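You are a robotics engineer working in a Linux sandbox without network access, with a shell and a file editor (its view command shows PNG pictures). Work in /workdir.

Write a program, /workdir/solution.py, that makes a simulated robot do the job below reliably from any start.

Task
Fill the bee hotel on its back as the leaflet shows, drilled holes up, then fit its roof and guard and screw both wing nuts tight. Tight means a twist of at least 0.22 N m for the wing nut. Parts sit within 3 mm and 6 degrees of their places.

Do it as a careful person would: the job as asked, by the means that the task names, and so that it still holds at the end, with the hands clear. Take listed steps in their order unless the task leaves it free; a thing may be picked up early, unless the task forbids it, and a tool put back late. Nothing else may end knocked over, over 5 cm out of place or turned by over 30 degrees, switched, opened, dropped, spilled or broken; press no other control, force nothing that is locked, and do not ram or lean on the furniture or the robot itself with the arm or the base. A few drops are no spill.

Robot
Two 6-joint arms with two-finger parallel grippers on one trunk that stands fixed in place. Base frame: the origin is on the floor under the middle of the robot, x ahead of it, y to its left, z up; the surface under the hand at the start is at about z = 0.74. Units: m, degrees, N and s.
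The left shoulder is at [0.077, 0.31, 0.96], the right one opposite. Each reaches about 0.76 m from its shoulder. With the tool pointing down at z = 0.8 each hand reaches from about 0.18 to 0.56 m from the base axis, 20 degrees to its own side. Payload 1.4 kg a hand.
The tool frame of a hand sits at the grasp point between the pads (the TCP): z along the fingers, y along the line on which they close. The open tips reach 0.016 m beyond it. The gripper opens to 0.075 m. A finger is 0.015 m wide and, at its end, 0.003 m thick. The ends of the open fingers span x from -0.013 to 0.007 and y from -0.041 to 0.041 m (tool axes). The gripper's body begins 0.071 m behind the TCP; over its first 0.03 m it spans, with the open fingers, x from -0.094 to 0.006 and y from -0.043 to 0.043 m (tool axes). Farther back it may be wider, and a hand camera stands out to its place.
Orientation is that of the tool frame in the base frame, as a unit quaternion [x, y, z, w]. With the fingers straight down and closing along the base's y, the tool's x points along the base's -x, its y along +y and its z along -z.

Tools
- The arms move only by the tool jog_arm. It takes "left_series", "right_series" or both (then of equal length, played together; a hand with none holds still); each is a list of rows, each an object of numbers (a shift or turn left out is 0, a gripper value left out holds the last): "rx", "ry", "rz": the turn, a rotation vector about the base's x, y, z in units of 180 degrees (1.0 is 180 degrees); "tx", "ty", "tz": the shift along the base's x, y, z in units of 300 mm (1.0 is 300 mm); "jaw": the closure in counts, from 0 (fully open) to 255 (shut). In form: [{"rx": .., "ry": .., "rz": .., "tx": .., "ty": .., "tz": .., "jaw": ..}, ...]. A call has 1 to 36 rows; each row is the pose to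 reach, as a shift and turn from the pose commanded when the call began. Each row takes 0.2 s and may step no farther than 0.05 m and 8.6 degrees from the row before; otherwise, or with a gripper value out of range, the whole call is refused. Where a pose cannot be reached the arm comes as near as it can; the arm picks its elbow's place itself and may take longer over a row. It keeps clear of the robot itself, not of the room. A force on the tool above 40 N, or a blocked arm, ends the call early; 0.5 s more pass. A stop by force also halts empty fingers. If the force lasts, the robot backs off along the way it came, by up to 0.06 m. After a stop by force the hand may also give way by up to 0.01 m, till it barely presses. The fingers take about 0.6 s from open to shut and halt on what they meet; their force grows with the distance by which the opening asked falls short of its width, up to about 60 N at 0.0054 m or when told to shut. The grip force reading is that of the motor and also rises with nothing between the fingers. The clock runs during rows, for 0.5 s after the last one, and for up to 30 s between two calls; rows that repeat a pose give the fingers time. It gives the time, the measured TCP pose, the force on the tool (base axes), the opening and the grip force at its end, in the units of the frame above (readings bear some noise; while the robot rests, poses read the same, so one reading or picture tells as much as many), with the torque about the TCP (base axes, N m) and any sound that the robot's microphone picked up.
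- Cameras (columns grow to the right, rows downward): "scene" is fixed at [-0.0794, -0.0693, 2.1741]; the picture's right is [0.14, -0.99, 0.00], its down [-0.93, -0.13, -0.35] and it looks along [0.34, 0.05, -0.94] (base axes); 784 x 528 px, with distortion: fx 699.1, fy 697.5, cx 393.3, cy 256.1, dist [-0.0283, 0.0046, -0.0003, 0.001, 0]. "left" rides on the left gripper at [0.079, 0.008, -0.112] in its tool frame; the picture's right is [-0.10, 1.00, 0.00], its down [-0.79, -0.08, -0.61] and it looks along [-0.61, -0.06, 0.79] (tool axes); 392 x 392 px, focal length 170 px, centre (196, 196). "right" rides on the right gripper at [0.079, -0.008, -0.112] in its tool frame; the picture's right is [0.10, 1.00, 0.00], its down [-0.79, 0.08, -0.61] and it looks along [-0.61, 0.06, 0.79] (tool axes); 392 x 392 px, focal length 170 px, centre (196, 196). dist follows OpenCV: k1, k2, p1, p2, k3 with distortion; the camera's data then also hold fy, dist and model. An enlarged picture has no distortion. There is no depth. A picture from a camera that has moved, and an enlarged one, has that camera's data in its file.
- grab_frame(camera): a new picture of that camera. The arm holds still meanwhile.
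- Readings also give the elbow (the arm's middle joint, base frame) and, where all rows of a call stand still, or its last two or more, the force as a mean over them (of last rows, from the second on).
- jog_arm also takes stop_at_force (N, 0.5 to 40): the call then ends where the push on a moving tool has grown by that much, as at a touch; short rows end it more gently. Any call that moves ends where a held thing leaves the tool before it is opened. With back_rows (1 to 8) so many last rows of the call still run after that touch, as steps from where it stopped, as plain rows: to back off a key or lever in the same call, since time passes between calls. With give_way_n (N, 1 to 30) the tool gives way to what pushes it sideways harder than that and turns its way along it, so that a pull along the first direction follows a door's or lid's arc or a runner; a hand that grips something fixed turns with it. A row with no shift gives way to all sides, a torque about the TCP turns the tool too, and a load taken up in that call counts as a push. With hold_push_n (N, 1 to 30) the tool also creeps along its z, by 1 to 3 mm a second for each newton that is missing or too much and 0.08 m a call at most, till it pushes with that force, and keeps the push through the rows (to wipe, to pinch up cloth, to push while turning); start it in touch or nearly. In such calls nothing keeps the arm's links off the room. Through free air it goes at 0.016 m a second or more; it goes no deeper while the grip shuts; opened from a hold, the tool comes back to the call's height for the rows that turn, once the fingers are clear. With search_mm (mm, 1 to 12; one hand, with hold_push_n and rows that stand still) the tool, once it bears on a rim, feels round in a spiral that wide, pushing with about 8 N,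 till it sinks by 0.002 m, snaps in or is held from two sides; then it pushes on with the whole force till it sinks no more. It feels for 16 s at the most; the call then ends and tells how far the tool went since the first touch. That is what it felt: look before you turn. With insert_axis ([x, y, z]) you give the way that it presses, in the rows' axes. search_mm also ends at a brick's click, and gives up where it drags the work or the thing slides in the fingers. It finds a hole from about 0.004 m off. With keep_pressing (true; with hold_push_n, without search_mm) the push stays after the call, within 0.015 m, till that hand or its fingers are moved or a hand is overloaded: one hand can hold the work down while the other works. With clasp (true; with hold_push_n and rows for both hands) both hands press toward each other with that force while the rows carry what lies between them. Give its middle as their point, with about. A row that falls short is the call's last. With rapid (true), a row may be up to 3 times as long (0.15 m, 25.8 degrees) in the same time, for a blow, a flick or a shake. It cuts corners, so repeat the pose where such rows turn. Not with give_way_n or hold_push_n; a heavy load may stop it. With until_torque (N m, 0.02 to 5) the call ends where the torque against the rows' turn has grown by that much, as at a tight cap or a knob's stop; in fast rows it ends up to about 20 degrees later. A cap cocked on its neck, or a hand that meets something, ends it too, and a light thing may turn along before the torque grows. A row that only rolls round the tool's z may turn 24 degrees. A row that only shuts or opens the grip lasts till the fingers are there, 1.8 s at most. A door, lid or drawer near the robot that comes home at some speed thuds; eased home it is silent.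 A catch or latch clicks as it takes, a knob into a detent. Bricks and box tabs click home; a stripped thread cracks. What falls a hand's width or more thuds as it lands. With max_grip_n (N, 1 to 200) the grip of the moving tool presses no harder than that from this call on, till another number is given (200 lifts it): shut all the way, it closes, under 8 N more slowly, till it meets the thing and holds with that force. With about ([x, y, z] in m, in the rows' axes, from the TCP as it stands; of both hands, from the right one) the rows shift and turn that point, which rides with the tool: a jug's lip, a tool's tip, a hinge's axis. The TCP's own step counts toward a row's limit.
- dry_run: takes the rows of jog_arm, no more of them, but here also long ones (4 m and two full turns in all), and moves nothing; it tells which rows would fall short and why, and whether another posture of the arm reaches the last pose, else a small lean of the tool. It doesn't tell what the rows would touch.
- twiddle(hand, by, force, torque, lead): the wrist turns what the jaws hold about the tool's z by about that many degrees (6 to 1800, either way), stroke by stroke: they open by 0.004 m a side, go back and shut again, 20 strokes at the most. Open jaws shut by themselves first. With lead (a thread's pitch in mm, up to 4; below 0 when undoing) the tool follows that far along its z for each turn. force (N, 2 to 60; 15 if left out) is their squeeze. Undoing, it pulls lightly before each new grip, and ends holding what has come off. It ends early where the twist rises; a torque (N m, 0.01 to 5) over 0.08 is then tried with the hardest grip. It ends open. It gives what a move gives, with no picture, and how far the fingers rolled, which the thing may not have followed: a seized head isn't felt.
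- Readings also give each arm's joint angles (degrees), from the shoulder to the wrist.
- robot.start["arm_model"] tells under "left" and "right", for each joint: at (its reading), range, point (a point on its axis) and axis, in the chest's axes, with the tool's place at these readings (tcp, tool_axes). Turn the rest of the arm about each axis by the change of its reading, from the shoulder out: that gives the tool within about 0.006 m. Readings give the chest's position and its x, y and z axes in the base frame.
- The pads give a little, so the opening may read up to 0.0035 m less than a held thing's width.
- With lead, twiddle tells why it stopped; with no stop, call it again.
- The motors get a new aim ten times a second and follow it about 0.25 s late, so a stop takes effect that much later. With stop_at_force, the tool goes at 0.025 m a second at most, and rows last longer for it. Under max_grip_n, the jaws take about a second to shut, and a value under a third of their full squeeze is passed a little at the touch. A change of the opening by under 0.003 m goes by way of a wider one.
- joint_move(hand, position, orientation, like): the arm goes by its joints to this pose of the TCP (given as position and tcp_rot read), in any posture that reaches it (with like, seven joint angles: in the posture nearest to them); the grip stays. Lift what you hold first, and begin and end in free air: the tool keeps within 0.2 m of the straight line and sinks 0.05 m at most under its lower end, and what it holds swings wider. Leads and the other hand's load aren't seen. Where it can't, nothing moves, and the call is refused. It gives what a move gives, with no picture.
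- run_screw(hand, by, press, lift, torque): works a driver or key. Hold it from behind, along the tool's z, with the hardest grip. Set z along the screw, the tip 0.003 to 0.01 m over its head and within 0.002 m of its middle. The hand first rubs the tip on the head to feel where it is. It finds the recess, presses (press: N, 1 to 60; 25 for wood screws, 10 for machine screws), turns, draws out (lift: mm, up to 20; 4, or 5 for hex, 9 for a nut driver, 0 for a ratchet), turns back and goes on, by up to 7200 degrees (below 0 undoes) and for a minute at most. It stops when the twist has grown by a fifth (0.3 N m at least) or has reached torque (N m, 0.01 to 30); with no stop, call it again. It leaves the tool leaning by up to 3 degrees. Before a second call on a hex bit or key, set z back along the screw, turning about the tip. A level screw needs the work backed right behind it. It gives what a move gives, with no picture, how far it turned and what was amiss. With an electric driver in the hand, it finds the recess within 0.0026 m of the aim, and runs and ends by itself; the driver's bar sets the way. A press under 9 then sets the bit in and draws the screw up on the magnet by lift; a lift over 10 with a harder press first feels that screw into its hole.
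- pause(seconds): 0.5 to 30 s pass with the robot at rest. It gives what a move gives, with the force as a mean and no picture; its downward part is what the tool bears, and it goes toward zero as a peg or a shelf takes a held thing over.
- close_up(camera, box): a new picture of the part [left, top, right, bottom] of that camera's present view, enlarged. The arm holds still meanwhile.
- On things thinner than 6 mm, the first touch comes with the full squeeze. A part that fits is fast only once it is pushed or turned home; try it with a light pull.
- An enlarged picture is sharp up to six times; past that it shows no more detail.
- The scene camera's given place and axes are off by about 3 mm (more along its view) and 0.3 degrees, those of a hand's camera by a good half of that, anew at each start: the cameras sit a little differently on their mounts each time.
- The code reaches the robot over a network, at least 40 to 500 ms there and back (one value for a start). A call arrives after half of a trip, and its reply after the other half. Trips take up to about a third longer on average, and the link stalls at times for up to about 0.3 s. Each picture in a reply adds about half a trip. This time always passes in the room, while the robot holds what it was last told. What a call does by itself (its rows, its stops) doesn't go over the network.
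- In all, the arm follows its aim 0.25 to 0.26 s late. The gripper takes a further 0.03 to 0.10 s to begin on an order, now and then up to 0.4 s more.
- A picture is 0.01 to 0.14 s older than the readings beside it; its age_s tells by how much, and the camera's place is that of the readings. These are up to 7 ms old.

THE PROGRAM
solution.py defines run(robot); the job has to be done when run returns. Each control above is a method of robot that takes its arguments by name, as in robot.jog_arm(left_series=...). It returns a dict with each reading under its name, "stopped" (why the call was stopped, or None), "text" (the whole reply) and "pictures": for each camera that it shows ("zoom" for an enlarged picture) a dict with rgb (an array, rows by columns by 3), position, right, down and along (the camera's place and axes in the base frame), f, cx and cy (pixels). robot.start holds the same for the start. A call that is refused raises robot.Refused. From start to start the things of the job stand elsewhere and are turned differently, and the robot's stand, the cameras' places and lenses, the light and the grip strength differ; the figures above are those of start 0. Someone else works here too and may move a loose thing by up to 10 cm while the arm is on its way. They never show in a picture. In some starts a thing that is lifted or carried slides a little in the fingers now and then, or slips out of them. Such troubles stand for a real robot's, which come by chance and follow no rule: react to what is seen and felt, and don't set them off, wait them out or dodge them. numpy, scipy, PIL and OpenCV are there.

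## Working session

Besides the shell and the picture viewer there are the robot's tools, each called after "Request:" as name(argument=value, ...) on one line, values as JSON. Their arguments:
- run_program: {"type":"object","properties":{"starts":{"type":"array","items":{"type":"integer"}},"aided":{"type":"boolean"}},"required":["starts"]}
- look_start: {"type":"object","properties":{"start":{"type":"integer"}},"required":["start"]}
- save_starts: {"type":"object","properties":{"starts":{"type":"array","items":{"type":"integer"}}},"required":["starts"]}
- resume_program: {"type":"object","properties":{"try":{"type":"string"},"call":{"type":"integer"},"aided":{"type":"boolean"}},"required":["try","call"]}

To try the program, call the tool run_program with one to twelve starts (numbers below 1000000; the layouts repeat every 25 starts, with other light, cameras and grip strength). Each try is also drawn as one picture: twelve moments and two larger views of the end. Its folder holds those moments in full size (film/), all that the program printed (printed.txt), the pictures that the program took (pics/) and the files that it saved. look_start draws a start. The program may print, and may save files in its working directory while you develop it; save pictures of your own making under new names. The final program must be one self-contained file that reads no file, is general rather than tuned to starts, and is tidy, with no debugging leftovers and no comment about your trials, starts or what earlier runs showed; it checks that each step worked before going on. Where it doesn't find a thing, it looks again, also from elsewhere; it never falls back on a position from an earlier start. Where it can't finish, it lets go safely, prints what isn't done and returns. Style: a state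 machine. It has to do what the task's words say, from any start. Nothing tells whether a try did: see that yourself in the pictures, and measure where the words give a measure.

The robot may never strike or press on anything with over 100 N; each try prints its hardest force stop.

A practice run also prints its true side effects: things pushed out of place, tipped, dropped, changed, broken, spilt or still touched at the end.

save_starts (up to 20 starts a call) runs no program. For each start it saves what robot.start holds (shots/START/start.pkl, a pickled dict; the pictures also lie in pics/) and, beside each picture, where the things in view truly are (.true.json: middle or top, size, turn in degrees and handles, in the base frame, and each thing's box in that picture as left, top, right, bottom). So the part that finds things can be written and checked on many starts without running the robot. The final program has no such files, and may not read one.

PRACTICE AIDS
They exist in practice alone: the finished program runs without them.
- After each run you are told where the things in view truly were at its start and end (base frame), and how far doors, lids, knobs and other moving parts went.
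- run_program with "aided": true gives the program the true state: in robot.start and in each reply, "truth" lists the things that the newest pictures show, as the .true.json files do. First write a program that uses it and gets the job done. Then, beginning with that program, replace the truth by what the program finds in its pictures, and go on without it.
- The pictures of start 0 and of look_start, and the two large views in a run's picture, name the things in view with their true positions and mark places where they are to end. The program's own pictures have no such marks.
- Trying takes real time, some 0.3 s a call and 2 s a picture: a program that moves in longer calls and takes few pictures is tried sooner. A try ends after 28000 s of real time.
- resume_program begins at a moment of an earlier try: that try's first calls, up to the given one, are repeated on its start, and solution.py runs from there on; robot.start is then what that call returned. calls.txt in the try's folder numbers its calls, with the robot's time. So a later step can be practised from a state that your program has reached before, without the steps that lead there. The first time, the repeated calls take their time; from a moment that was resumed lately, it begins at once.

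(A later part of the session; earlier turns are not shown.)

```bash
cd /workdir; cat src/geom.py src/kin.py src/shape.py
```

```text
import math
import numpy as np
import cv2

X, Y, Z = np.eye(3)


def vec(*a):
    return np.array(a, float)


def unit(v):
    v = np.asarray(v, float)
    return v / max(np.linalg.norm(v), 1e-12)


def norm(v):
    return float(np.linalg.norm(v))


def cross(a, b):
    return np.array([a[1] * b[2] - a[2] * b[1], a[2] * b[0] - a[0] * b[2], a[0] * b[1] - a[1] * b[0]])


def wrap(angle, period=360.0):
    return (angle + period / 2) % period - period / 2


def excess(value, limit, scale):
    """A cost that is zero up to the limit and one at `scale` beyond it."""
    return (np.maximum(value - limit, 0) / scale) ** 2


def some(rows, most):
    return rows[np.linspace(0, len(rows) - 1, min(most, len(rows))).astype(int)]


def rot(v):
    """Rotation matrix of a rotation vector in radians."""
    return cv2.Rodrigues(np.array(v, float))[0]


def turn(axis, degrees):
    return rot(unit(axis) * math.radians(degrees))


def rotvec(R):
    s = vec(R[2, 1] - R[1, 2], R[0, 2] - R[2, 0], R[1, 0] - R[0, 1]) / 2
    n, c = norm(s), (np.trace(R) - 1) / 2
    if c < -0.99:
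        return cv2.Rodrigues(np.ascontiguousarray(R))[0].ravel()
    return s * (math.atan2(n, c) / n) if n > 1e-12 else s


def angle_between(a, b):
    return math.degrees(math.atan2(norm(cross(a, b)), float(np.dot(a, b))))


def heading(v):
    return math.degrees(math.atan2(v[1], v[0]))


def pose(R=None, p=None):
    T = np.eye(4)
    if R is not None:
        T[:3, :3] = R
    if p is not None:
        T[:3, 3] = p
    return T


def inv(T):
    return pose(T[:3, :3].T, -T[:3, :3].T @ T[:3, 3])


def apply(T, points):
    return np.asarray(points, float) @ T[:3, :3].T + T[:3, 3]


def carried(poses, points):
    """The points as each of many poses places them."""
    return np.asarray(points, float) @ np.swapaxes(poses[..., :3, :3], -1, -2) + poses[..., None, :3, 3]


def placed(T, spheres):
    return np.column_stack([apply(T, spheres[:, :3]), spheres[:, 3]])


def shifted(T, d):
    step = np.zeros((*np.shape(d)[:-1], 4, 4))
    step[..., :3, 3] = d
    return T + step


def turned(T, R, about):
    return pose(R @ T[:3, :3], about + R @ (T[:3, 3] - about))


def levelled(T, z):
    return pose(turn(Z, heading(T[:, 0])), (*T[:2, 3], z))


def nudged(T, d):
    """T shifted by d[:3] and turned about its own origin by d[3:], both in the outer frame."""
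    return pose(rot(d[3:]) @ T[:3, :3], T[:3, 3] + d[:3])


def difference(A, B):
    """The nudge that takes B to A."""
    return np.concatenate([A[:3, 3] - B[:3, 3], rotvec(A[:3, :3] @ B[:3, :3].T)])


def between(A, B, s):
    return nudged(A, difference(B, A) * s)


def orthonormal(M):
    U, _, Vt = np.linalg.svd(M)
    return U @ Vt


def quat_matrix(q):
    x, y, z, w = unit(q)
    return np.array([[1 - 2 * (y * y + z * z), 2 * (x * y - z * w), 2 * (x * z + y * w)],
                     [2 * (x * y + z * w), 1 - 2 * (x * x + z * z), 2 * (y * z - x * w)],
                     [2 * (x * z - y * w), 2 * (y * z + x * w), 1 - 2 * (x * x + y * y)]])


def matrix_quat(R):
    v = rotvec(R)
    a = norm(v)
    return np.append(unit(v) * math.sin(a / 2), math.cos(a / 2))


DOWN = np.diag([-1.0, 1.0, -1.0])


def tool_axes(azimuth, lean, roll=0.0):
    """Fingers lean by `lean` from straight down toward `azimuth`; `roll` turns the hand about them."""
    return turn(Z, azimuth) @ turn(Y, -lean) @ turn(Z, roll) @ DOWN
from geom import *

ARM_BASE = {"left": vec(0.06, 0.3, 0.96), "right": vec(0.06, -0.3, 0.96)}
MIRROR = {"left": -1.0, "right": 1.0}
JOINT_LOW = vec(-148, -88, 2, -88, 2, -118)
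JOINT_HIGH = vec(173, 118, 175, 88, 178, 118)
JOINT_HOME = vec(0, 0, 90, 90, 90, 0)
JOINT_POINTS = np.array([[0, 0, 0], [0.02, 0, 0], [0.02, 0, 0.264], [0.265, 0, 0.324], [0.265, 0, 0.25],
                         [0.265, 0, 0.2147]])
TCP_HOME = vec(0.221, 0, 0.0837)
UPPER_ARM, FOREARM, FOREARM_BEND = 0.264, math.hypot(0.245, 0.06), math.atan2(0.06, 0.245)
STRETCHED = 22.0


def chain(side, q):
    """Tool pose, joint points and joint axes at the joint angles q (degrees)."""
    m = MIRROR[side]
    axes = np.array([[0, 0, m], [0, 1, 0], [0, 1, 0], [0, 1, 0], [-m, 0, 0], [0, 0, -m]], float)
    R, t = np.eye(3), ARM_BASE[side].copy()
    P, A = np.zeros((6, 3)), np.zeros((6, 3))
    for j in range(6):
        P[j], A[j] = R @ JOINT_POINTS[j] + t, R @ axes[j]
        R = R @ rot(axes[j] * math.radians(q[j] - JOINT_HOME[j]))
        t = P[j] - R @ JOINT_POINTS[j]
    return pose(R @ DOWN, R @ TCP_HOME + t), P, A


def forward(side, q):
    return chain(side, q)[0]


def jacobian(side, q):
    """Tool shift (m) and turn (rad) per radian of each joint."""
    T, P, A = chain(side, q)
    return np.vstack([np.cross(A, T[:3, 3] - P).T, A.T])


def inverse(side, T):
    """Joint angles for one or many tool poses, with the elbow up; NaN where a pose is too far."""
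    m = MIRROR[side]
    x, z = T[..., :3, 0], T[..., :3, 2]
    w = T[..., :3, 3] - 0.044 * x - 0.1663 * z - ARM_BASE[side]
    a = np.arctan2(w[..., 1], w[..., 0])
    ca, sa = np.cos(a), np.sin(a)
    z_out, z_side = z[..., 0] * ca + z[..., 1] * sa, z[..., 1] * ca - z[..., 0] * sa
    lean = np.arctan2(z_out, -z[..., 2])
    r = np.hypot(w[..., 0], w[..., 1]) - 0.074 * np.sin(lean) - 0.02
    h = w[..., 2] + 0.074 * np.cos(lean)
    c = (r * r + h * h - UPPER_ARM ** 2 - FOREARM ** 2) / (2 * UPPER_ARM * FOREARM)
    bend = np.arccos(np.where(np.abs(c) < 1, c, np.nan))
    shoulder = np.arctan2(r, h) - np.arctan2(FOREARM * np.sin(bend), UPPER_ARM + FOREARM * c)
    elbow = bend + FOREARM_BEND
    ahead = np.stack([ca * np.cos(lean), sa * np.cos(lean), np.sin(lean)], -1)
    roll = np.arctan2((ahead * T[..., :3, 1]).sum(-1), -(ahead * x).sum(-1))
    return np.degrees(np.stack([m * a, shoulder, elbow, math.pi - lean - shoulder - elbow,
                                math.pi / 2 - m * np.arcsin(np.clip(z_side, -1, 1)), m * roll], -1))


def joint_margin(q):
    """Degrees left to the nearest joint limit or to the stretched elbow."""
    margin = np.minimum(np.minimum(q - JOINT_LOW, JOINT_HIGH - q).min(-1), (q[..., 2] - STRETCHED) / 2)
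    return np.nan_to_num(margin, nan=-90.0)
from geom import *
import functools
from scipy.spatial import ConvexHull


class Shape:
    """The model of a thing: convex solids that hide and collide, and the edges that show in a picture."""

    def __init__(self, spacing=0.004):
        self.spacing = spacing
        self.hulls, self.barrels, self.starts = [], [], []
        self.planes = np.zeros((0, 4))
        self.points, self.tangents = np.zeros((0, 3)), np.zeros((0, 3))
        self.corners, self.middle, self.half, self.radius = np.zeros((0, 3)), np.zeros(3), np.zeros(3), 0.0

    def _steps(self, length, least=2):
        n = max(least, int(length / self.spacing + 0.37))
        return (np.arange(n) + 0.5) / n

    def _add(self, points, tangents):
        self.points = np.vstack([self.points, points])
        self.tangents = np.vstack([self.tangents, np.broadcast_to(tangents, np.shape(points))])

    def line(self, a, b):
        a, b = np.array(a, float), np.array(b, float)
        self._add(a + np.outer(self._steps(norm(b - a)), b - a), unit(b - a))

    def path(self, corners, z):
        for a, b in zip(corners, corners[1:]):
            self.line((*a, z), (*b, z))

    def ring(self, x, y, z, radius):
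        a = self._steps(2 * math.pi * radius, 10) * 2 * math.pi
        c, s = np.cos(a), np.sin(a)
        self._add(np.stack([x + radius * c, y + radius * s, np.full_like(a, z)], 1), np.stack([-s, c, 0 * a], 1))

    def plate(self, outline, half):
        """The edges of a flat piece whose outline is given in x and z."""
        for (xa, za), (xb, zb) in zip(outline, outline[1:] + outline[:1]):
            self.line((xa, -half, za), (xa, half, za))
            for y in (-half, half):
                self.line((xa, y, za), (xb, y, zb))

    def solid(self, corners):
        self.hulls.append(np.array(corners, float))
        planes = ConvexHull(self.hulls[-1]).equations
        self.starts.append(len(self.planes))
        self.planes = np.vstack([self.planes, planes[np.unique(np.round(planes, 5), axis=0, return_index=True)[1]]])
        self.corners = np.vstack(self.hulls)
        self.half = np.ptp(self.corners, axis=0) / 2
        self.middle = self.corners.min(0) + self.half
        self.radius = float(np.linalg.norm(self.corners - self.middle, axis=1).max())

    def spheres(self):
        """Its outer corners and balls that fill it, as rows of x, y, z and radius."""
        step = max(0.008, self.radius / 7)
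        low, high = self.corners.min(0), self.corners.max(0)
        axes = [np.linspace(a + min(step, b - a) / 2, b - min(step, b - a) / 2, round((b - a) / step + 0.5)) for a, b in zip(low, high)]
        grid = np.stack(np.meshgrid(*axes), -1).reshape(-1, 3)
        grid = grid[self.distance(grid) < 0]
        balls = np.column_stack([grid, np.minimum((grid - low).min(1), (high - grid).min(1)).clip(0, step / 2)])
        outer = some(self.corners[ConvexHull(self.corners).vertices], 32)
        return np.vstack([balls, np.column_stack([outer, np.zeros(len(outer))])])

    def prism(self, outline, z0, z1, edges=True):
        self.solid([(x, y, z) for x, y in outline for z in (z0, z1)])
        if edges:
            for z in (z0, z1):
                self.path(list(outline) + [outline[0]], z)
            for x, y in outline:
                self.line((x, y, z0), (x, y, z1))

    def box(self, x0, x1, y0, y1, z0, z1, edges=True):
        self.prism([(x0, y0), (x1, y0), (x1, y1), (x0, y1)], z0, z1, edges)

    def cylinder(self, x, y, radius, z0, z1):
        sides = 16 if radius > 0.0085 else 8
        self.prism([(x + radius * math.cos(a), y + radius * math.sin(a))
                    for a in np.arange(sides) * 2 * math.pi / sides], z0, z1, False)
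        self.barrels.append((x, y, radius, z0 + (z1 - z0) * self._steps(z1 - z0)))

    def edges(self, eye):
        """Edge points and their directions as seen from the eye, in the thing's own frame."""
        points, tangents = [self.points], [self.tangents]
        for x, y, radius, heights in self.barrels:
            toward = math.atan2(eye[1] - y, eye[0] - x)
            half = math.acos(min(1.0, radius / max(math.hypot(eye[0] - x, eye[1] - y), 1e-9)))
            for a in (toward - half, toward + half):
                points.append(np.stack([np.full_like(heights, x + radius * math.cos(a)),
                                        np.full_like(heights, y + radius * math.sin(a)), heights], 1))
                tangents.append(np.tile(Z, (len(heights), 1)))
        return np.vstack(points), np.vstack(tangents)

    def distance(self, points):
        """Lower bound of each point's distance to the thing, below zero inside it."""
        return np.maximum.reduceat(self.planes[:, :3] @ points.T + self.planes[:, 3:], self.starts).min(0)

    def entry(self, eye, points, grow=0.0):
        """Where each line of sight first enters the thing: 0 at the eye, 1 at the point, inf if never."""
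        at_eye = (self.planes[:, :3] @ eye + self.planes[:, 3] - grow)[:, None].astype(np.float32)
        slope = (self.planes[:, :3] @ (points - eye).T).astype(np.float32)
        slope[slope == 0] = 1e-12
        t = -at_eye / slope
        enter = np.maximum.reduceat(np.where(slope < 0, t, 0), self.starts)
        leave = np.minimum.reduceat(np.where(slope > 0, t, np.inf), self.starts)
        return np.where(enter < leave, enter, np.inf).min(0)


class Body:
    """A shape at a pose."""

    def __init__(self, shape, T):
        self.shape, self.T = shape, T

    @property
    def middle(self):
        return apply(self.T, self.shape.middle)

    @property
    def corners(self):
        return apply(self.T, self.shape.corners)

    def local(self, points):
        return (points - self.T[:3, 3]) @ self.T[:3, :3]

    def distance(self, points):
        return self.shape.distance(self.local(points))

    def hides(self, eye, points, grow):
        return self.shape.entry(self.local(eye), self.local(points), grow) < 1
```

```bash
cd /workdir; cat src/things.py src/kinds.py src/cam.py
```

```text
from shape import *

TABLE, TRAY = 0.74, 0.748
LENGTH = 0.058
RIM, FLOOR, PEG_TOP, STUD_TOP, STUD_X = 0.072, 0.012, 0.038, 0.094, 0.0786
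CANE_PEGS = [(-0.0365 + i * 0.0212, -0.031 + j * 0.0135) for j in (1, -1) for i in (1, 0, -1)]
TUBE_PEGS = [(0.0365 + i * 0.016, 0.031 + j * 0.01325) for j in (1, -1) for i in (1, -1)]
LUG_TOP, LEDGE, SEPARATOR_TOP = 0.0587, 0.0055, 0.032
GUARD_PLATE = 0.007
TRAY_HALF = (0.16, 0.15)
TABLE_FRONT, TABLE_LEFT, TABLE_RIGHT = -0.207, 0.368, -0.962


def case_shape():
    s = Shape(0.005)
    outer, inner, groove, half = (0.085, 0.074), (0.0691, 0.0583), (0.0741, 0.0632), 0.0046
    s.box(-outer[0], outer[0], -outer[1], outer[1], 0, FLOOR, False)
    for a in (-1, 1):
        s.box(a * groove[0], a * outer[0], -outer[1], outer[1], 0, RIM, False)
        s.box(-outer[0], outer[0], a * groove[1], a * outer[1], 0, RIM, False)
        for b in (-1, 1):
            s.box(a * inner[0], a * outer[0], b * half, b * outer[1], 0, RIM, False)
            s.box(a * half, a * outer[0], b * inner[1], b * outer[1], 0, RIM, False)
            s.path([(a * x, b * y) for x, y in ((groove[0], 0), (groove[0], half), (inner[0], half), inner,
                                                (half, inner[1]), (half, groove[1]), (0, groove[1]))], RIM)
            s.line((a * outer[0], b * outer[1], 0), (a * outer[0], b * outer[1], RIM))
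            s.line((a * inner[0], b * half, FLOOR), (a * inner[0], b * half, RIM))
            s.line((a * half, b * inner[1], FLOOR), (a * half, b * inner[1], RIM))
        s.cylinder(a * STUD_X, 0, 0.0029, RIM, STUD_TOP)
        s.prism([(a * 0.017, 0.074), (a * 0.027, 0.074), (a * 0.028, 0.083), (a * 0.0117, 0.083)], 0, LUG_TOP, False)
    for pegs, radius in ((CANE_PEGS, 0.0047), (TUBE_PEGS, 0.0082)):
        for x, y in pegs:
            s.cylinder(x, y, radius, FLOOR, PEG_TOP - 0.0008)
            s.ring(x, y, PEG_TOP, radius - 0.0009)
    s.box(0.0353, 0.0377, -inner[1], -0.005, FLOOR, SEPARATOR_TOP, False)
    for z in (0, RIM):
        s.path([(a * outer[0], b * outer[1]) for a, b in ((1, 1), (-1, 1), (-1, -1), (1, -1), (1, 1))], z)
    return s


def divider_shape(half, notch_up):
    s, t, n = Shape(), 0.0039, 0.0047
    edge, root, back = (LENGTH, LENGTH - 0.0292, 0) if notch_up else (0, 0.0292, LENGTH)
    outline = [(-half, back), (half, back), (half, edge), (n, edge), (n, root), (-n, root), (-n, edge), (-half, edge)]
    s.plate(outline, t)
    s.box(-half, half, -t, t, root, back, False)
    for a in (-1, 1):
        s.box(a * n, a * half, -t, t, 0, LENGTH, False)
    return s


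def pipe_shape(radius, bore):
    s = Shape(0.003)
    s.cylinder(0, 0, radius, 0, LENGTH)
    for z, inward in ((0, 0.0005), (LENGTH, -0.0005)):
        s.ring(0, 0, z + inward, radius - 0.0002)
        s.ring(0, 0, z, bore)
    return s


def block_shape():
    s = Shape()
    s.box(-0.0144, 0.0144, -0.0254, 0.0254, 0, LENGTH)
    return s


def log_shape():
    s = Shape()
    s.cylinder(0, 0, 0.025, 0, LENGTH)
    for z in (0.0003, LENGTH - 0.0003):
        s.ring(0, 0, z, 0.0248)
    return s


ROOF_FOOT, ROOF_APEX, ROOF_BOARD, ROOF_TOP = 0.0868, 0.0461, 0.0092, 0.0865


def roof_shape():
    s = Shape(0.005)
    s.prism([(-ROOF_FOOT, 0), (ROOF_FOOT, 0), (0, ROOF_APEX)], 0, 0.06)
    s.prism([(-0.0103, 0), (-0.0157, -0.009), (0.0157, -0.009), (0.0103, 0)], 0, 0.06)
    out = unit([ROOF_APEX, ROOF_FOOT])
    end = vec(0.0983, ROOF_APEX * (1 - 0.0983 / ROOF_FOOT))
    for a in (-1, 1):
        s.prism([(0, ROOF_APEX), end * (a, 1), (end + out * ROOF_BOARD) * (a, 1),
                 (0, ROOF_APEX + ROOF_BOARD / out[1])], 0, ROOF_TOP)
    return s


def guard_shape():
    s = Shape(0.005)
    outer, inner, bar = (0.0868, 0.0719), (0.0712, 0.0602), 0.009
    for z in (0, GUARD_PLATE):
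        s.path([(a * outer[0], b * outer[1]) for a, b in ((1, 1), (-1, 1), (-1, -1), (1, -1), (1, 1))], z)
        for b in (-1, 1):
            s.path([(a * inner[0], b * y) for a, y in ((1, bar), (-1, bar), (-1, inner[1]), (1, inner[1]), (1, bar))], z)
    for a in (-1, 1):
        s.box(a * inner[0], a * outer[0], -outer[1], outer[1], 0, GUARD_PLATE, False)
        s.box(-outer[0], outer[0], a * inner[1], a * outer[1], 0, GUARD_PLATE, False)
        s.ring(a * STUD_X, 0, GUARD_PLATE, 0.0035)
    s.box(-outer[0], outer[0], -bar, bar, 0, GUARD_PLATE, False)
    s.box(-0.0287, 0.0287, -0.0056, 0.0056, GUARD_PLATE, 0.0223)
    return s


def nut_shape():
    s = Shape(0.002)
    s.cylinder(0, 0, 0.0072, 0, 0.0115)
    for z in (0, 0.0115):
        s.ring(0, 0, z, 0.0071)
        s.ring(0, 0, z, 0.0036)
    for a in (-1, 1):
        wing = [(a * x, z) for x, z in ((0.0072, 0.0028), (0.0119, 0.0043), (0.0177, 0.0127), (0.0162, 0.0203),
                                        (0.0114, 0.0203), (0.0072, 0.0115))]
        s.plate(wing, 0.0016)
        s.solid([(x, y, z) for x, z in wing for y in (-0.0016, 0.0016)])
    return s


def tray_shape():
    s = Shape(0.006)
    s.box(-TRAY_HALF[0], TRAY_HALF[0], -TRAY_HALF[1], TRAY_HALF[1], 0, TRAY - TABLE)
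    for x, radius, row in ((-0.119, 0.004, np.arange(-0.121, 0.12, 0.048)), (-0.053, 0.007, np.arange(-0.063, 0.12, 0.058))):
        for y in row:
            s.cylinder(x, y, radius, 0.008, 0.018)
            s.ring(x, y, 0.018, radius)
    for x in (0.08, 0.135):
        for y in (0.01, 0.09):
            s.box(x - 0.011, x + 0.011, y - 0.009, y + 0.009, 0.008, 0.018, False)
    s.path([(0.25, TABLE_LEFT), (TABLE_FRONT, TABLE_LEFT), (TABLE_FRONT, -0.3)], 0)
    return s


def board_shape():
    s = Shape(0.006)
    s.box(-TRAY_HALF[0], TRAY_HALF[0], -TRAY_HALF[1], TRAY_HALF[1], 0, TRAY - TABLE)
    for y in (-0.047, 0.113):
        s.box(-0.103, -0.001, y - 0.005, y + 0.005, 0.008, 0.017)
    for x in (-0.103, -0.025):
        s.cylinder(x, -0.113, 0.002, 0.008, 0.018)
    return s


def leaflet_shape():
    s = Shape(0.008)
    s.solid([(x, y, z) for x, z in ((0, 0), (0.149, 0.26), (0.17, 0)) for y in (-0.21, 0.21)])
    s.line((0, -0.21, 0.003), (0, 0.21, 0.003))
    for y in (-0.21, 0.21):
        s.line((0, y, 0.003), (0.149, y, 0.26))
    return s


FINGER = ((0.016, -0.005, 0.0045, 0.0022), (-0.015, -0.029, 0.007, 0.0068), (-0.06, -0.08, 0.009, 0.024))


@functools.lru_cache(None)
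def hand_shape(gap_mm):
    """The fingers, each a thin tip on a thick root, and the gripper's body, in the tool frame."""
    s = Shape()
    for side in (-1, 1):
        for pair in zip(FINGER, FINGER[1:]):
            s.solid([(x, side * (gap_mm / 2000 + y), z) for z, x0, x1, thick in pair for x in (x0, x1) for y in (0, thick)])
    s.box(-0.094, 0.009, -0.06, 0.06, -0.2, -0.061, False)
    return s


@functools.lru_cache(None)
def hand_spheres(gap_mm, camera_side):
    """Balls that fill the hand, as rows of x, y, z and radius in the tool frame."""
    rows, table = [], np.array(FINGER)[::-1].T
    for z in (0.0147, 0.01, 0.004, -0.003, -0.011, -0.02, -0.03, -0.042, -0.054):
        x0, x1, thick = (np.interp(z, table[0], column) for column in table[1:])
        for x in np.linspace(x0 + thick / 2, x1 - thick / 2, round((x1 - x0) / max(0.004, 1.2 * thick)) + 1):
            rows += [(x, side * (gap_mm / 2000 + thick / 2), z, thick / 2) for side in (-1, 1)]
    rows += [(x, y, -0.076, 0.02) for x in (-0.08, -0.056, -0.032, -0.008) for y in (-0.032, -0.011, 0.011, 0.032)]
    rows += [(-0.08, 0, -0.103, 0.018)] + [(x, 0, -0.128, 0.01) for x in (0.01, 0.035, 0.06)]
    rows += [(-0.044, 0, z, 0.04) for z in (-0.11, -0.14, -0.17, -0.2, -0.24)]
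    return np.array(rows + [(0.087, camera_side * 0.008, -0.124, 0.019)])


def trunk_shape():
    s = Shape()
    s.box(-0.3, 0.155, -0.435, 0.435, 0.6, 0.89, False)
    for y in (-0.3, 0.3):
        s.cylinder(0.06, y, 0.065, 0.885, 1.025)
    return s
from things import *

UPRIGHT, LYING, ON_EDGE = np.eye(3), turn(Y, 90), turn(X, 90)
END_OVER_END = pose(turn(Y, 180), LENGTH * Z)
HALF_TURN = range(0, 180, 12)
SKEWS = vec(0, -7, 7, -14, 14, -21, 21, -28, 28)


class Grip:
    """A pinch at a point of a thing, which lies `beyond` the TCP. The fingers slant from its axis toward `way`.

    T is the hand's pose in the thing's frame. Shut from a skewed pose, the pads turn the thing to match."""

    def __init__(self, width, point, way, slant, beyond=0.008, cost=0.0, frame=np.eye(4)):
        R, point = tool_axes(way, slant), vec(*point)
        T = pose(R, point - beyond * R[:, 2])
        self.skewed = frame @ np.array([turned(T, turn(cross(R[:, 1], Z), skew), point) for skew in SKEWS])
        self.T, self.width, self.cost = self.skewed[0], width, cost


def top_grips(widths, frames=(np.eye(4),)):
    """Pinches near the top of a filling, for its width across each way."""
    return [Grip(width, (0, 0, LENGTH - depth), way, slant, beyond, cost + 40 * (width - min(widths.values())), frame)
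            for way, width in widths.items() for frame in frames for slant in range(-90, 91, 5)
            for depth, beyond, cost in ((0.004, 0.008, 0.4), (0.008, 0.011, 0.8), (0.018, 0.0105, 0.2), (0.018, 0.006, 0.0))]


def divider_grips():
    return [Grip(0.0078, (x, 0, LENGTH - depth), 0, slant, cost=cost + abs(x) * 20)
            for x in (-0.04, -0.02, 0.02, 0.04) for slant in range(-30, 31, 10) for depth, cost in ((0.011, 0), (0.005, 0.5))]


def case_grips():
    spots = [(0.0157, (x, b * 0.0662), 0) for x in (-0.04, -0.014, 0.014, 0.04) for b in (-1, 1)]
    spots += [(0.0159, (a * 0.077, y), 90) for y in (-0.03, 0.03) for a in (-1, 1)]
    return [Grip(width, (*point, RIM - depth), way + back, slant, cost=cost + 30 * min(map(abs, point)))
            for width, point, way in spots for back in (0, 180) for slant in range(-20, 41, 10)
            for depth, cost in ((0.014, 0), (0.004, 4))]


def roof_grips():
    grips = []
    for a in (-1, 1):
        along = unit([a * ROOF_FOOT, -ROOF_APEX, 0])
        ridge = vec(0, ROOF_APEX + ROOF_BOARD / abs(along[0]) / 2, ROOF_TOP - 0.011)
        grips += [Grip(ROOF_BOARD, ridge + away * along, heading(along) + back, slant, cost=40 * away)
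                  for away in (0.025, 0.04, 0.055) for back in (0, 180) for slant in range(-30, 51, 10)]
    return grips


def nut_grips():
    hub = [Grip(0.0144, (0, 0, 0.011), 0, slant) for slant in range(-30, 31, 10)]
    wings = [Grip(0.0354, (0, 0, 0.0135), 90, way * slant, 0.0125, 2.0) for way in (-1, 1) for slant in range(50, 116, 5)]
    return hub + wings


class Kind:
    """A sort of thing. A posture is a way in which it rests, the turns about the vertical that look different,
    and the height of its outline. The tint is its redness and yellowness beside the table's."""

    def __init__(self, name, shape, postures, tint=None, grips=(), turns=1, reversible=False, weight=0.0, squeeze=20):
        self.name, self.shape, self.postures, self.tint = name, shape, postures, tint
        self.grips, self.weight, self.squeeze = grips, weight, squeeze
        self.symmetries = np.array([pose(turn(Z, 360 * k / turns)) @ flip for k in range(turns)
                                    for flip in (np.eye(4), END_OVER_END)[:1 + reversible]])

    def resting(self, R, x, y, support):
        """Its pose when it rests, turned by R, with its middle over (x, y)."""
        middle = R @ self.shape.middle
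        return pose(R, vec(x - middle[0], y - middle[1], support - (self.shape.corners @ R[2]).min()))


def round_postures(radius):
    return [(UPRIGHT, [0], LENGTH), (LYING, HALF_TURN, 1.2 * radius)]


BOTH_ENDS = (np.eye(4), END_OVER_END)
DIVIDER_POSTURES = [(UPRIGHT, range(0, 180, 3), LENGTH)]
TRUNK = Kind("trunk", trunk_shape(), [])
BENCH = Kind("tray", tray_shape(), [(UPRIGHT, np.arange(-6, 6.1, 0.75), 0.004)])
BOARD = Kind("parts board", board_shape(), [(UPRIGHT, np.arange(-15, 15.1, 1.5), 0.008)])
LEAFLET = Kind("leaflet", leaflet_shape(), [(UPRIGHT, np.arange(-25, 25.1, 1), 0.003)], (-0.1, -0.1))
CASE = Kind("case", case_shape(), [(UPRIGHT, range(0, 180, 6), RIM)], (0.1, -0.02), case_grips(), weight=5.4, squeeze=60)
LONG_DIVIDER = Kind("long divider", divider_shape(0.0735, True), DIVIDER_POSTURES, None, divider_grips(), 2, weight=0.3, squeeze=55)
SHORT_DIVIDER = Kind("short divider", divider_shape(0.0625, False), DIVIDER_POSTURES, None, divider_grips(), 2, weight=0.3, squeeze=55)
CANE = Kind("bamboo cane", pipe_shape(0.009, 0.0054), round_postures(0.009), (0.01, 0.2), top_grips({0: 0.018}), 24, True)
TUBE = Kind("nesting tube", pipe_shape(0.012, 0.0089), round_postures(0.012), (0.08, 0.07), top_grips({0: 0.024}), 24, True)
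BLOCK = Kind("drilled block", block_shape(), [(UPRIGHT, HALF_TURN, LENGTH), (LYING, HALF_TURN, 0.029), (ON_EDGE, HALF_TURN, 0.051)],
             None, top_grips({0: 0.0508, 90: 0.0288}, BOTH_ENDS), 2, weight=0.4, squeeze=35)
LOG = Kind("birch log", log_shape(), round_postures(0.025), None, top_grips({0: 0.05}, BOTH_ENDS), 24, weight=0.6, squeeze=35)
ROOF = Kind("roof", roof_shape(), [(UPRIGHT, range(0, 360, 4), ROOF_TOP)], (-0.3, 0.0), roof_grips(), weight=2.0, squeeze=55)
GUARD = Kind("guard", guard_shape(), [(UPRIGHT, range(0, 180, 4), GUARD_PLATE)], (-0.3, 0.0),
             [Grip(0.0112, (0, 0, 0.018), 0, slant) for slant in range(-20, 31, 10)], 2, weight=0.5, squeeze=35)
NUT = Kind("wing nut", nut_shape(), [(UPRIGHT, HALF_TURN, 0.014), (turn(X, 107), range(0, 360, 15), 0.009)], (0.03, 0.25),
           nut_grips(), 2)
GROUND, FIXED, DRILLED = (BENCH, BOARD), (TRUNK, BENCH, BOARD, LEAFLET), (BLOCK, LOG)
DIVIDERS = (LONG_DIVIDER, SHORT_DIVIDER)


class Place:
    """Where a part belongs, in the case's frame, and how far aside it may be and still go in. On its way down it may
    catch on the case at the levels in `catches`. It may be let go at any of the heights in `releases` above its place."""

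    def __init__(self, kind, point, play, catches, releases=(0.0, 0.009, 0.0165, 0.019), yaws=(0,)):
        self.kind, self.T, self.play, self.releases = kind, pose(turn(Z, yaws[0]), point), play, releases
        self.catches = np.subtract(catches, point[2])
        self.entry = self.catches[0]
        self.turns = np.array([pose(turn(Z, yaw - yaws[0])) @ same for yaw in yaws for same in kind.symmetries])


ROOF_PLACE = Place(ROOF, (0, 0.083, LEDGE), 0.0012, [RIM - 0.004, LUG_TOP], [0])
PLACES = [Place(LONG_DIVIDER, (0, 0, FLOOR), 0.0007, [STUD_TOP - 0.002, RIM], [0]),
          Place(SHORT_DIVIDER, (0, 0, FLOOR), 0.0007, [RIM], [0], [90]),
          *(Place(CANE, (*peg, FLOOR), 0.0023, [RIM, PEG_TOP]) for peg in CANE_PEGS),
          *(Place(TUBE, (*peg, FLOOR), 0.0022, [RIM, PEG_TOP]) for peg in TUBE_PEGS),
          *(Place(BLOCK, (x, -0.031, FLOOR), 0.0012, [RIM, SEPARATOR_TOP], (0.0, 0.009, 0.014)) for x in (0.0196, 0.0534)),
          Place(LOG, (-0.0365, 0.031, FLOOR), 0.002, [RIM]),
          ROOF_PLACE,
          Place(GUARD, (0, 0, RIM), 0.0007, [STUD_TOP], [0]),
          *(Place(NUT, (a * STUD_X, 0, RIM + GUARD_PLATE), 0.0008, [STUD_TOP], [0.006], range(0, 180, 15)) for a in (1, -1))]
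from kinds import *


class View:
    """A hand camera's picture. T has the columns right, down, along and the eye; `hand` hides part of it."""

    def __init__(self, data, T, hand, wood=None):
        self.rgb = np.asarray(data["rgb"])
        self.T = T
        self.f = float(data["f"])
        self.centre = vec(data["cx"], data["cy"]) - 0.5
        self.size = vec(self.rgb.shape[1], self.rgb.shape[0])
        self.hand = hand
        self.wood = self.table_colour() if wood is None else wood

    @property
    def eye(self):
        return self.T[:3, 3]

    def tone(self):
        """The picture on a scale where the table top is a neutral grey, whatever the light and the camera."""
        return cv2.GaussianBlur(np.sqrt(self.rgb * (0.5 / self.wood).astype(np.float32) + np.float32(0.02)), (0, 0), 0.7)

    def table_colour(self):
        x, y = np.meshgrid(np.arange(0.3, 0.65, 0.005), np.arange(-0.4, 0.4, 0.005))
        points = np.stack([x.ravel(), y.ravel(), np.full(x.size, TABLE)], 1)
        u, v = self.project(points[self.shows(points)]).astype(int).T
        return np.median(self.rgb[v, u], axis=0) + 1.0

    def clear(self):
        """1 where the hand leaves the picture free."""
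        u, v = np.meshgrid(*((np.arange(64) + 0.5) * n / 64 - 0.5 for n in self.size))
        far = self.eye + 0.3 * self.rays(np.stack([u.ravel(), v.ravel()], 1))
        free = ~self.hand.hides(self.eye, far, 0.003).reshape(64, 64)
        return cv2.resize(free.astype(np.float32), tuple(self.size.astype(int)))

    def depth(self, points):
        return (points - self.eye) @ self.T[:3, 2]

    def project(self, points):
        local = (points - self.eye) @ self.T[:3, :3]
        return self.f * local[..., :2] / np.maximum(local[..., 2:], 1e-4) + self.centre

    def rays(self, uv):
        flat = (np.asarray(uv, float) - self.centre) / self.f
        return flat @ self.T[:3, :2].T + self.T[:3, 2]

    def on_level(self, uv, z):
        d = self.rays(uv)
        return self.eye + d * ((z - self.eye[2]) / d[..., 2])[..., None]

    def across(self, points, tangents):
        """Pixels of edge points, the edges' normals there, and pixels along these per metre of a point's shift."""
        uv = self.project(points)
        along = self.project(points + 1e-4 * tangents) - uv
        normals = np.stack([-along[:, 1], along[:, 0]], 1) / (np.linalg.norm(along, axis=1)[:, None] + 1e-12)
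        local = np.column_stack([self.f * normals, -(normals * (uv - self.centre)).sum(1)])
        return uv, normals, local @ self.T[:3, :3].T / self.depth(points)[:, None]

    def shows(self, points, others=()):
        """Which points lie in the picture, hidden neither by the hand nor by the other bodies."""
        uv = self.project(points)
        shown = (self.depth(points) > 0.02) & (uv > 3).all(1) & (uv < self.size - 4).all(1)
        if shown.any():
            shown &= ~self.hand.hides(self.eye, points, 0.0015)
            sight = unit(points.mean(0) - self.eye)
            for body in others:
                aside = norm(cross(body.middle - self.eye, sight))
                if aside < body.shape.radius + np.ptp(points, axis=0).max():
                    shown &= ~body.hides(self.eye, points, 0.0003)
        return shown


def camera_pose(data):
    return pose(orthonormal(np.array([data["right"], data["down"], data["along"]], float).T), data["position"])
```

```bash
cd /workdir; cat src/fit.py src/plan.py src/find.py
```

```text
from cam import *

EDGE_SHARING = 4


def spread(across, up, tilt, spin, axes=np.eye(3), pivot=np.zeros(3)):
    """How well a pose is known beforehand, as an information matrix.

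    The figures are metres and degrees along the given axes, and hold for the point at `pivot` from its origin."""
    sigma = np.concatenate([np.broadcast_to(across, 2), [up], np.radians([*np.broadcast_to(tilt, 2), spin])])
    frame = np.kron(np.eye(2), axes)
    frame[3:, :3] = np.cross(pivot, axes.T).T
    return frame @ np.diag(sigma ** -2.0) @ frame.T


class Fit(Body):
    """A shape laid on its edges in pictures: `quality` is the share of them that were met, `seen` the share in view."""

    def __init__(self, shape, T, quality=0.0, seen=0.0, information=None):
        super().__init__(shape, T)
        self.quality, self.seen, self.information = quality, seen, information


def visible_edges(view, body, others):
    """The body's edge points and directions that the picture can show, and their share of all that face the eye."""
    eye = body.local(view.eye)
    points, tangents = body.shape.edges(eye)
    facing = body.shape.entry(eye, points, -0.0003) >= 1
    sight = (points - eye) / np.linalg.norm(points - eye, axis=1)[:, None]
    facing &= np.abs((sight * tangents).sum(1)) < 0.97
    points, tangents = points[facing], tangents[facing]
    world = apply(body.T, points)
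    shown = view.shows(world, others)
    return points[shown], tangents[shown], float(shown.mean())


def edge_peaks(view, uv, normals, reach):
    """Along each normal: the offsets of the sharp edges within reach, and how much each one counts."""
    steps = np.arange(-reach - 3, reach + 3.01, 0.5, dtype=np.float32)
    along = np.stack([normals[:, 1], -normals[:, 0]], 1)
    grid = (uv[:, None] + normals[:, None] * steps[None, :, None]).astype(np.float32)
    slopes = []
    for k in (-1.3, 1.3):
        line = cv2.remap(view.tone, grid + (k * along[:, None]).astype(np.float32), None, cv2.INTER_LINEAR,
                         borderMode=cv2.BORDER_REPLICATE)
        slopes.append(line[:, 2:] - line[:, :-2])
    slope = np.sqrt(np.maximum((slopes[0] * slopes[1]).sum(2), 0))
    before, here, after = slope[:, 3:-5], slope[:, 4:-4], slope[:, 5:-3]
    sharp = np.maximum(here - 0.6 * np.minimum(slope[:, :-8], slope[:, 8:]), 0) * ((here >= after) & (here > before))
    offsets = steps[5:-5] + 0.25 * np.clip((before - after) / np.minimum(before - 2 * here + after, -1e-9), -1, 1)
    best = np.argsort(-sharp, axis=1)[:, :4]
    sharp = np.take_along_axis(sharp, best, 1)
    return np.take_along_axis(offsets, best, 1), sharp ** 2 / (sharp ** 2 + 0.014 ** 2) * (1 + np.minimum(sharp, 0.1) * 3)


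def fit_edges(views, shape, guess, prior, reach, others=(), start=None, slack=0.0):
    """Move the shape from its guessed pose, by up to about `reach` metres, onto the edges in the pictures.

    `slack` is the distance by which each picture may be off to the side."""
    T, asides = guess if start is None else start, np.zeros(2 * len(views))
    belief = np.eye(6 + len(asides))
    belief[:6, :6] = prior
    for stage in (1.0, 0.5, 0.0):
        rows, offsets, weights, widths, seen = [], [], [], [], 0.0
        for k, view in enumerate(views):
            points, tangents, share = visible_edges(view, Body(shape, T), others)
            seen = max(seen, share)
            if len(points) < 4:
                continue
            world = apply(T, points)
            uv, normals, pull = view.across(world, tangents @ T[:3, :3].T)
            scale = np.median(np.linalg.norm(pull, axis=1))
            finest = math.hypot(0.75, 0.25 * slack * scale)
            pixels = float(np.clip(stage * reach * scale, 3 * finest, 24))
            found = edge_peaks(view, uv + slack * scale * asides[2 * k:2 * k + 2], normals, round(pixels))
            own = np.zeros((len(uv), len(asides)))
            own[:, 2 * k:2 * k + 2] = slack * scale * normals
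            rows.append(np.hstack([pull, np.cross(world - T[:3, 3], pull), own]))
            offsets.append(found[0])
            weights.append(found[1])
            widths.append(np.tile([pixels, finest], (len(uv), 1)))
        if not rows:
            return Fit(shape, T)
        rows, offsets, weights, widths = (np.concatenate(a) for a in (rows, offsets, weights, widths))
        step, back = np.zeros(len(belief)), np.append(difference(guess, T), -asides)
        for narrow in (0.6, 0.45, 0.3, 0.22, 0.15):
            sigma = np.maximum(widths[:, 0] * narrow, widths[:, 1])
            votes = weights * np.exp(-0.5 * ((offsets - (rows @ step)[:, None]) / sigma[:, None]) ** 2)
            total = votes.sum(1)
            trust = total / (total + 0.25) / sigma ** 2 / EDGE_SHARING
            information = rows.T @ (rows * trust[:, None])
            target = (votes * offsets).sum(1) / (total + 1e-9)
            step = np.linalg.solve(information + belief, rows.T @ (trust * target) + belief @ back)
        T, asides = nudged(T, step[:6]), asides + step[6:]
    return Fit(shape, T, float(np.minimum(votes.max(1), 1).mean()), seen, information[:6, :6])


def sweep(view, body, others, reach):
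    """The body's pose after the level shift, within reach, that lays its edges best on the picture's."""
    points, tangents, _ = visible_edges(view, body, others)
    if len(points) < 8:
        return body.T
    world = apply(body.T, points)
    uv, normals, pull = view.across(world, tangents @ body.T[:3, :3].T)
    step = max(reach / 12, 1.2 / np.median(np.linalg.norm(pull, axis=1)))
    steps = np.arange(-int(reach / step), int(reach / step) + 1) * step
    shifts = np.array([(x, y, 0) for x in steps for y in steps])
    grid = view.project(world + shifts[:, None]).astype(np.float32)
    soft = cv2.GaussianBlur(view.tone, (0, 0), 0.5 * step * np.median(np.linalg.norm(pull, axis=1)))
    dx, dy = (cv2.remap(cv2.Sobel(soft, cv2.CV_32F, *order, scale=0.25), grid, None, cv2.INTER_LINEAR)
              for order in ((1, 0), (0, 1)))
    across = ((dx * normals[:, :1] + dy * normals[:, 1:]) ** 2).sum(2)
    total = (dx * dx + dy * dy).sum(2)
    score = ((2 * across - total) / (total + 0.03 ** 2)).mean(1) - 0.03 * (shifts ** 2).sum(1) / reach ** 2
    return shifted(body.T, shifts[np.argmax(score)])
from fit import *


def tint_share(tone, tint):
    r, g, b = np.moveaxis(np.log(tone + 0.01), -1, 0)
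    along, across = (r - g) * tint[0] + (g - b) * tint[1], (r - g) * tint[1] - (g - b) * tint[0]
    return np.clip((1.4 * along - 0.7 * np.abs(across)) / np.dot(tint, tint) - 0.1, 0, 1)


class Plan:
    """Pictures laid on one level and averaged, as if seen from straight above; rows run along x, columns along y."""

    def __init__(self, views, z, low, high, cell):
        self.z, self.low, self.cell = z, np.array(low, float), cell
        self.x, self.y = np.meshgrid(*(np.arange(a, b, cell) for a, b in zip(low, high)), indexing="ij")
        self.weight = np.full(self.x.shape, 1e-6, np.float32)
        self.colour, self.edges = (np.zeros((*self.x.shape, 3), np.float32) for _ in range(2))
        for view in views:
            self.add(view)
        self.colour /= self.weight[..., None]
        self.edges /= self.weight[..., None] + 0.02

    def add(self, view):
        rough = np.stack([self.x[::8, ::8], self.y[::8, ::8], np.full_like(self.x[::8, ::8], self.z)], -1)
        uv = view.project(rough)
        near = np.linalg.norm(rough - view.eye, axis=2) < 2.2 * (view.eye[2] - self.z)
        rows, columns = np.nonzero(near & (uv > 0).all(2) & (uv < view.size).all(2))
        if not len(rows):
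            return
        part = tuple(slice(max(8 * k.min() - 8, 0), 8 * k.max() + 8) for k in (rows, columns))
        sight = (np.stack([self.x[part], self.y[part], np.full_like(self.x[part], self.z)], -1) - view.eye).astype(np.float32)
        local = cv2.transform(sight, view.T[:3, :3].T)
        depth = np.maximum(local[..., 2], 0.03)
        uv = (view.f * local[..., :2] / depth[..., None] + view.centre).astype(np.float32)
        steep = -sight[..., 2] / np.sqrt(cv2.transform(sight * sight, np.ones((1, 3))))
        weight = cv2.erode(cv2.remap(view.clear, uv, None, cv2.INTER_LINEAR), np.ones((3, 3)))
        weight *= steep ** 3 / (0.5 + (depth / (view.f * self.cell)) ** 2)
        tone = cv2.remap(view.tone, uv, None, cv2.INTER_LINEAR, borderMode=cv2.BORDER_REPLICATE)
        dx, dy = (cv2.Sobel(tone, cv2.CV_32F, *order, scale=0.25) for order in ((0, 1), (1, 0)))
        xx, yy, xy = (cv2.transform(a * b, np.ones((1, 3))) for a, b in ((dx, dx), (dy, dy), (dx, dy)))
        self.weight[part] += weight
        self.colour[part] += weight[..., None] * tone
        self.edges[part] += cv2.merge([xx - yy, 2 * xy, xx + yy]) * (weight / (xx + yy + 0.12 ** 2))[..., None]

    def place(self, index):
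        return vec(*(self.low + np.array(index) * self.cell), self.z)

    def blank(self, score, body):
        """Rule out the cells under a body."""
        cells = ((body.corners[:, :2] - self.low) / self.cell)[:, ::-1].astype(np.int32)
        cv2.fillConvexPoly(score, cv2.convexHull(cells), 0.0)

    def tinted(self, tint):
        """From 0 to 1: how far each cell's colour has gone from the table's toward this redness and yellowness."""
        return tint_share(self.colour, tint) * (self.weight > 0.02)

    def along(self, degrees):
        """For each cell, how clearly an edge runs through it in this direction."""
        a = math.radians(2 * degrees)
        return -math.cos(a) * self.edges[..., 0] - math.sin(a) * self.edges[..., 1]

    def mean_over(self, layers, offsets):
        """For each cell, the mean of what the layers hold, each at its own offset from the cell."""
        total = np.zeros(self.x.shape, np.float32)
        for layer, steps in zip(layers, np.round(offsets[:, :2] / self.cell).astype(int)):
            to, come = (tuple(slice(max(0, way * k), max(0, n + min(0, way * k))) for k, n in zip(steps, total.shape))
                        for way in (-1, 1))
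            total[to] += layer[come]
        return total / len(offsets)


def peaks(score, apart, count):
    """The highest local maxima of a map, at least `apart` cells from each other."""
    score, found = score.copy(), []
    for _ in range(count):
        i, j = np.unravel_index(np.argmax(score), score.shape)
        found.append((float(score[i, j]), (i, j)))
        cv2.circle(score, (int(j), int(i)), int(apart), -9.0, -1)
    return found
from plan import *

FIELD = (vec(0.17, -0.74), vec(0.87, 0.74))
LEVEL_STEP = TRAY - TABLE
VIEW_SLACK = 0.0015


class Thing(Body):
    """One of the things on the table, where it was last seen. A fitted part has its seat in the case's frame."""

    def __init__(self, kind, T, quality=1.0):
        super().__init__(kind.shape, T)
        self.kind, self.quality, self.seat = kind, quality, None

    @property
    def support(self):
        """The height at which a piece of the hotel rests."""
        return TABLE if self.seat is None else TABLE + self.seat[2, 3]


@functools.lru_cache(None)
def outline(kind, posture):
    """What shows from above at a posture's level, from the middle: its sides (points and directions) and its faces."""
    R, _, level = kind.postures[posture]
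    T = kind.resting(R, 0, 0, 0)
    eye = apply(inv(T), 50 * Z)
    points, tangents = kind.shape.edges(eye)
    keep = (kind.shape.entry(eye, points, -0.0003) >= 1) & (np.abs(tangents @ R[2]) < 0.5)
    points, tangents = apply(T, points[keep]), tangents[keep] @ R.T
    keep = np.abs(points[:, 2] - level) < 0.0095
    points, angles = points[keep], np.degrees(np.arctan2(tangents[keep, 1], tangents[keep, 0]))
    lengthwise = np.abs(wrap(angles, 180)) < 45
    sides = [lengthwise, ~lengthwise]
    if kind.shape.radius < 0.05:
        sides = [side & (way * points[:, 1 - k] > 0) for k, side in enumerate(sides) for way in (-1, 1)]
    steps = np.linspace(-kind.shape.radius, kind.shape.radius, 45)
    grid = np.stack([*(a.ravel() for a in np.meshgrid(steps, steps)), np.full(len(steps) ** 2, max(level - 0.004, 0.001))], 1)
    grid = grid[(Body(kind.shape, T).distance(grid) < 0) & (np.linalg.norm(grid[:, None] - points, axis=2).min(1) < 0.02)]
    return [(some(points[side], 80), some(angles[side], 80)) for side in sides if side.any()], some(grid, 40)


def best_views(views, body, others, count):
    """The sharpest pictures of a body, each from a place of its own."""
    probes = apply(body.T, some(body.shape.points, 20))
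    ranked = []
    for view in views:
        sight = body.middle - view.eye
        uv = view.project(probes)
        inside = ((uv > 0) & (uv < view.size)).all(1).mean()
        if inside > 0.2:
            ranked.append((inside ** 3 * math.sqrt(view.f) * -sight[2] / norm(sight) ** 3, view))
    ranked = sorted(ranked, key=lambda entry: -entry[0])[:4 * count]
    ranked = sorted(((worth * view.shows(probes, others).mean() ** 2, view) for worth, view in ranked), key=lambda entry: -entry[0])
    chosen = []
    for worth, view in ranked:
        if worth > 0.2 / count * ranked[0][0] and all(norm(view.eye - other.eye) > 0.02 for other in chosen):
            chosen.append(view)
    return chosen[:count]


def overlap(a, b, depth=0.003):
    """Whether two bodies take the same room."""
    if norm(a.middle - b.middle) > a.shape.radius + b.shape.radius:
        return False
    return any(other.distance(np.vstack([apply(one.T, one.shape.points), one.middle])).min() < -depth
               for one, other in ((a, b), (b, a)))


def tint_seen(views, thing, others):
    """How far the thing's surface shows the tint of its kind."""
    shares = []
    for view in views:
        points = apply(thing.T, visible_edges(view, thing, others)[0])
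        if len(points) > 4:
            u, v = view.project(thing.middle + 0.75 * (points - thing.middle)).astype(int).T
            shares.append(tint_share(view.tone[v.clip(0, view.size[1] - 1).astype(int), u.clip(0, view.size[0] - 1).astype(int)],
                                     thing.kind.tint).mean())
    return float(np.mean(shares)) if shares else 0.0


class Finder:
    """Finds things in a set of pictures: outlines laid on plans suggest places, edge fits confirm them."""

    def __init__(self, views, low=FIELD[0], high=FIELD[1], cell=0.0015):
        self.views, self.low, self.high, self.cell, self.plans = views, low, high, cell, {}

    def plan(self, z):
        step = round((z - TABLE - 0.002) / LEVEL_STEP)
        if step not in self.plans:
            self.plans[step] = Plan(self.views, TABLE + 0.002 + step * LEVEL_STEP, self.low, self.high, self.cell)
        return self.plans[step]

    def open_ground(self, plan, kind, support, known):
        """1 where the thing's middle may be when it rests at this height, else 0."""
        ground = np.ones(plan.x.shape, np.float32)
        inside = np.full(plan.x.shape, -1.0)
        for thing in known:
            if thing.kind not in (BENCH, BOARD):
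                plan.blank(ground, thing)
                continue
            x, y, _ = np.moveaxis(thing.local(np.stack([plan.x, plan.y, plan.x], -1)), -1, 0)
            inside = np.maximum(inside, np.minimum(TRAY_HALF[0] - np.abs(x), TRAY_HALF[1] - np.abs(y)))
            if thing.kind is BENCH:
                front, left = {LEAFLET: (0.2, TABLE_LEFT), BOARD: (TABLE_FRONT + 0.17, -0.45)}.get(kind, (TABLE_FRONT, TABLE_LEFT))
                ground[(x < front - 0.005) | (y > left) | (y < TABLE_RIGHT)] = 0
        return ground * (inside > -0.6 * kind.shape.radius if support == TRAY else inside < 0.3 * kind.shape.radius)

    def suggestions(self, kind, known, count, supports=(TABLE, TRAY)):
        """For each posture the poses at which the outline is met best, on all its sides."""
        found = []
        for posture, (R, yaws, level) in enumerate(kind.postures):
            sides, faces = outline(kind, posture)
            here = []
            for support in supports if kind.shape.radius < 0.15 else (TABLE,):
                plan = self.plan(support + level)
                along = functools.lru_cache(None)(plan.along)
                tint = None if kind.tint is None else plan.tinted(kind.tint)
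                best, which = np.full(plan.x.shape, -1, np.float32), np.zeros(plan.x.shape, np.float32)
                for yaw in yaws:
                    spin = turn(Z, yaw).T
                    scores = [plan.mean_over([along(round((a + yaw) / 12) * 12 % 180) for a in angles], points @ spin)
                              for points, angles in sides]
                    score = (sum(scores) / len(scores) + functools.reduce(np.minimum, scores)) / 2
                    if tint is not None:
                        score += 0.5 * plan.mean_over([tint] * len(faces), faces @ spin)
                    which[score > best] = yaw
                    best = np.maximum(best, score)
                here += [(score, kind.resting(turn(Z, which[at]) @ R, *plan.place(at)[:2], support))
                         for score, at in peaks(best * self.open_ground(plan, kind, support, known), 0.008 / self.cell, count) if score > 0]
            found += sorted(here, key=lambda entry: -entry[0])[:count]
        return found

    def confirm(self, kind, T, known, leans=False):
        """The thing as the sharpest pictures show it near this pose: flat on what is under it, or else tilted."""
        guess = Body(kind.shape, T)
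        solid = [thing for thing in known if thing.kind not in (BENCH, BOARD)]
        fixed = kind in (BENCH, BOARD, LEAFLET)
        views = best_views(self.views, guess, solid, 8 if fixed else 4)
        if len(views) < 2:
            return Thing(kind, T, 0.0)
        reach = min(0.008, 0.2 * kind.shape.radius)
        top = vec(*guess.middle[:2], guess.corners[:, 2].max())

        def fitted(start, up, tilt):
            prior = spread(0.008, up, tilt, 8, pivot=top - T[:3, 3])
            fit = fit_edges(views, kind.shape, start, prior, reach, solid, slack=VIEW_SLACK)
            return fit_edges(views, kind.shape, start, prior, reach, solid, fit.T, VIEW_SLACK) if fit.quality > 0.4 else fit

        best = fitted(T, 0.0007, 0.3)
        if not fixed and best.quality > 0.3:
            tilts = [turn(turn(Z, way) @ X, 13) for way in range(0, 360, 60) if leans]
            tilted = max((fitted(turned(best.T, R, top), 0.004, 6) for R in [np.eye(3)] + tilts), key=lambda fit: fit.quality)
            if tilted.quality > best.quality + 0.06:
                best = tilted
        thing = Thing(kind, best.T, best.quality * min(1.0, best.seen / 0.5))
        if kind.tint is not None and kind.shape.radius < 0.05:
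            thing.quality += 0.6 * (min(tint_seen(views, thing, solid), 0.8) - 0.7)
        return thing

    def sole(self, kind, known, count=5):
        """The best match for a large thing of which there is just one."""
        found = [(score, self.confirm(kind, T, known)) for score, T in self.suggestions(kind, known, count)]
        return max(found, key=lambda entry: entry[0] + entry[1].quality, default=(0, None))[1]

    def again(self, thing, known, hotel=()):
        """The best match for a thing that was seen near here before. A piece of the hotel takes the others along."""
        def confirmed(T, leans):
            riders = [Thing(part.kind, T @ inv(thing.T) @ part.T) for part in hotel if part is not thing]
            return self.confirm(thing.kind, T, known + riders, leans)

        found = [confirmed(thing.T, False)]
        if found[0].quality < 0.72:
            for _, T in self.suggestions(thing.kind, known, 3, (thing.support,) if hotel else (TABLE, TRAY)):
                reversed_ = hotel and T[:3, 0] @ thing.T[:3, 0] < 0
                found.append(confirmed(T @ pose(turn(Z, 180)) if reversed_ else T, thing.kind in DRILLED))
        return max(found, key=lambda match: match.quality)

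    def small(self, wanted, known):
        """Up to the wanted number of each kind. Clear matches come first and then hide the doubtful ones."""
        found = []
        for least, more in ((0.74, 3), (0.64, 6), (0.54, 10)):
            candidates = []
            for kind, count in wanted.items():
                missing = count - sum(thing.kind is kind for thing in found)
                tried = []
                for _, T in self.suggestions(kind, known + found, 2 * missing + more) if missing else ():
                    guess = Body(kind.shape, T)
                    if not any(norm((guess.middle - other.middle)[:2]) < 0.005 and T[2, 2] == other.T[2, 2] for other in tried):
                        tried.append(guess)
                        leans = kind in (BLOCK, LOG) and more > 3 and len(tried) <= missing + 3
                        candidates.append(self.confirm(kind, T, known + found, leans))
            for thing in sorted(candidates, key=lambda thing: -thing.quality):
                if (thing.quality > least and sum(other.kind is thing.kind for other in found) < wanted[thing.kind]
                        and not any(overlap(thing, other) for other in known + found if other.kind not in (BENCH, BOARD))):
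                    found.append(thing)
        return found
```

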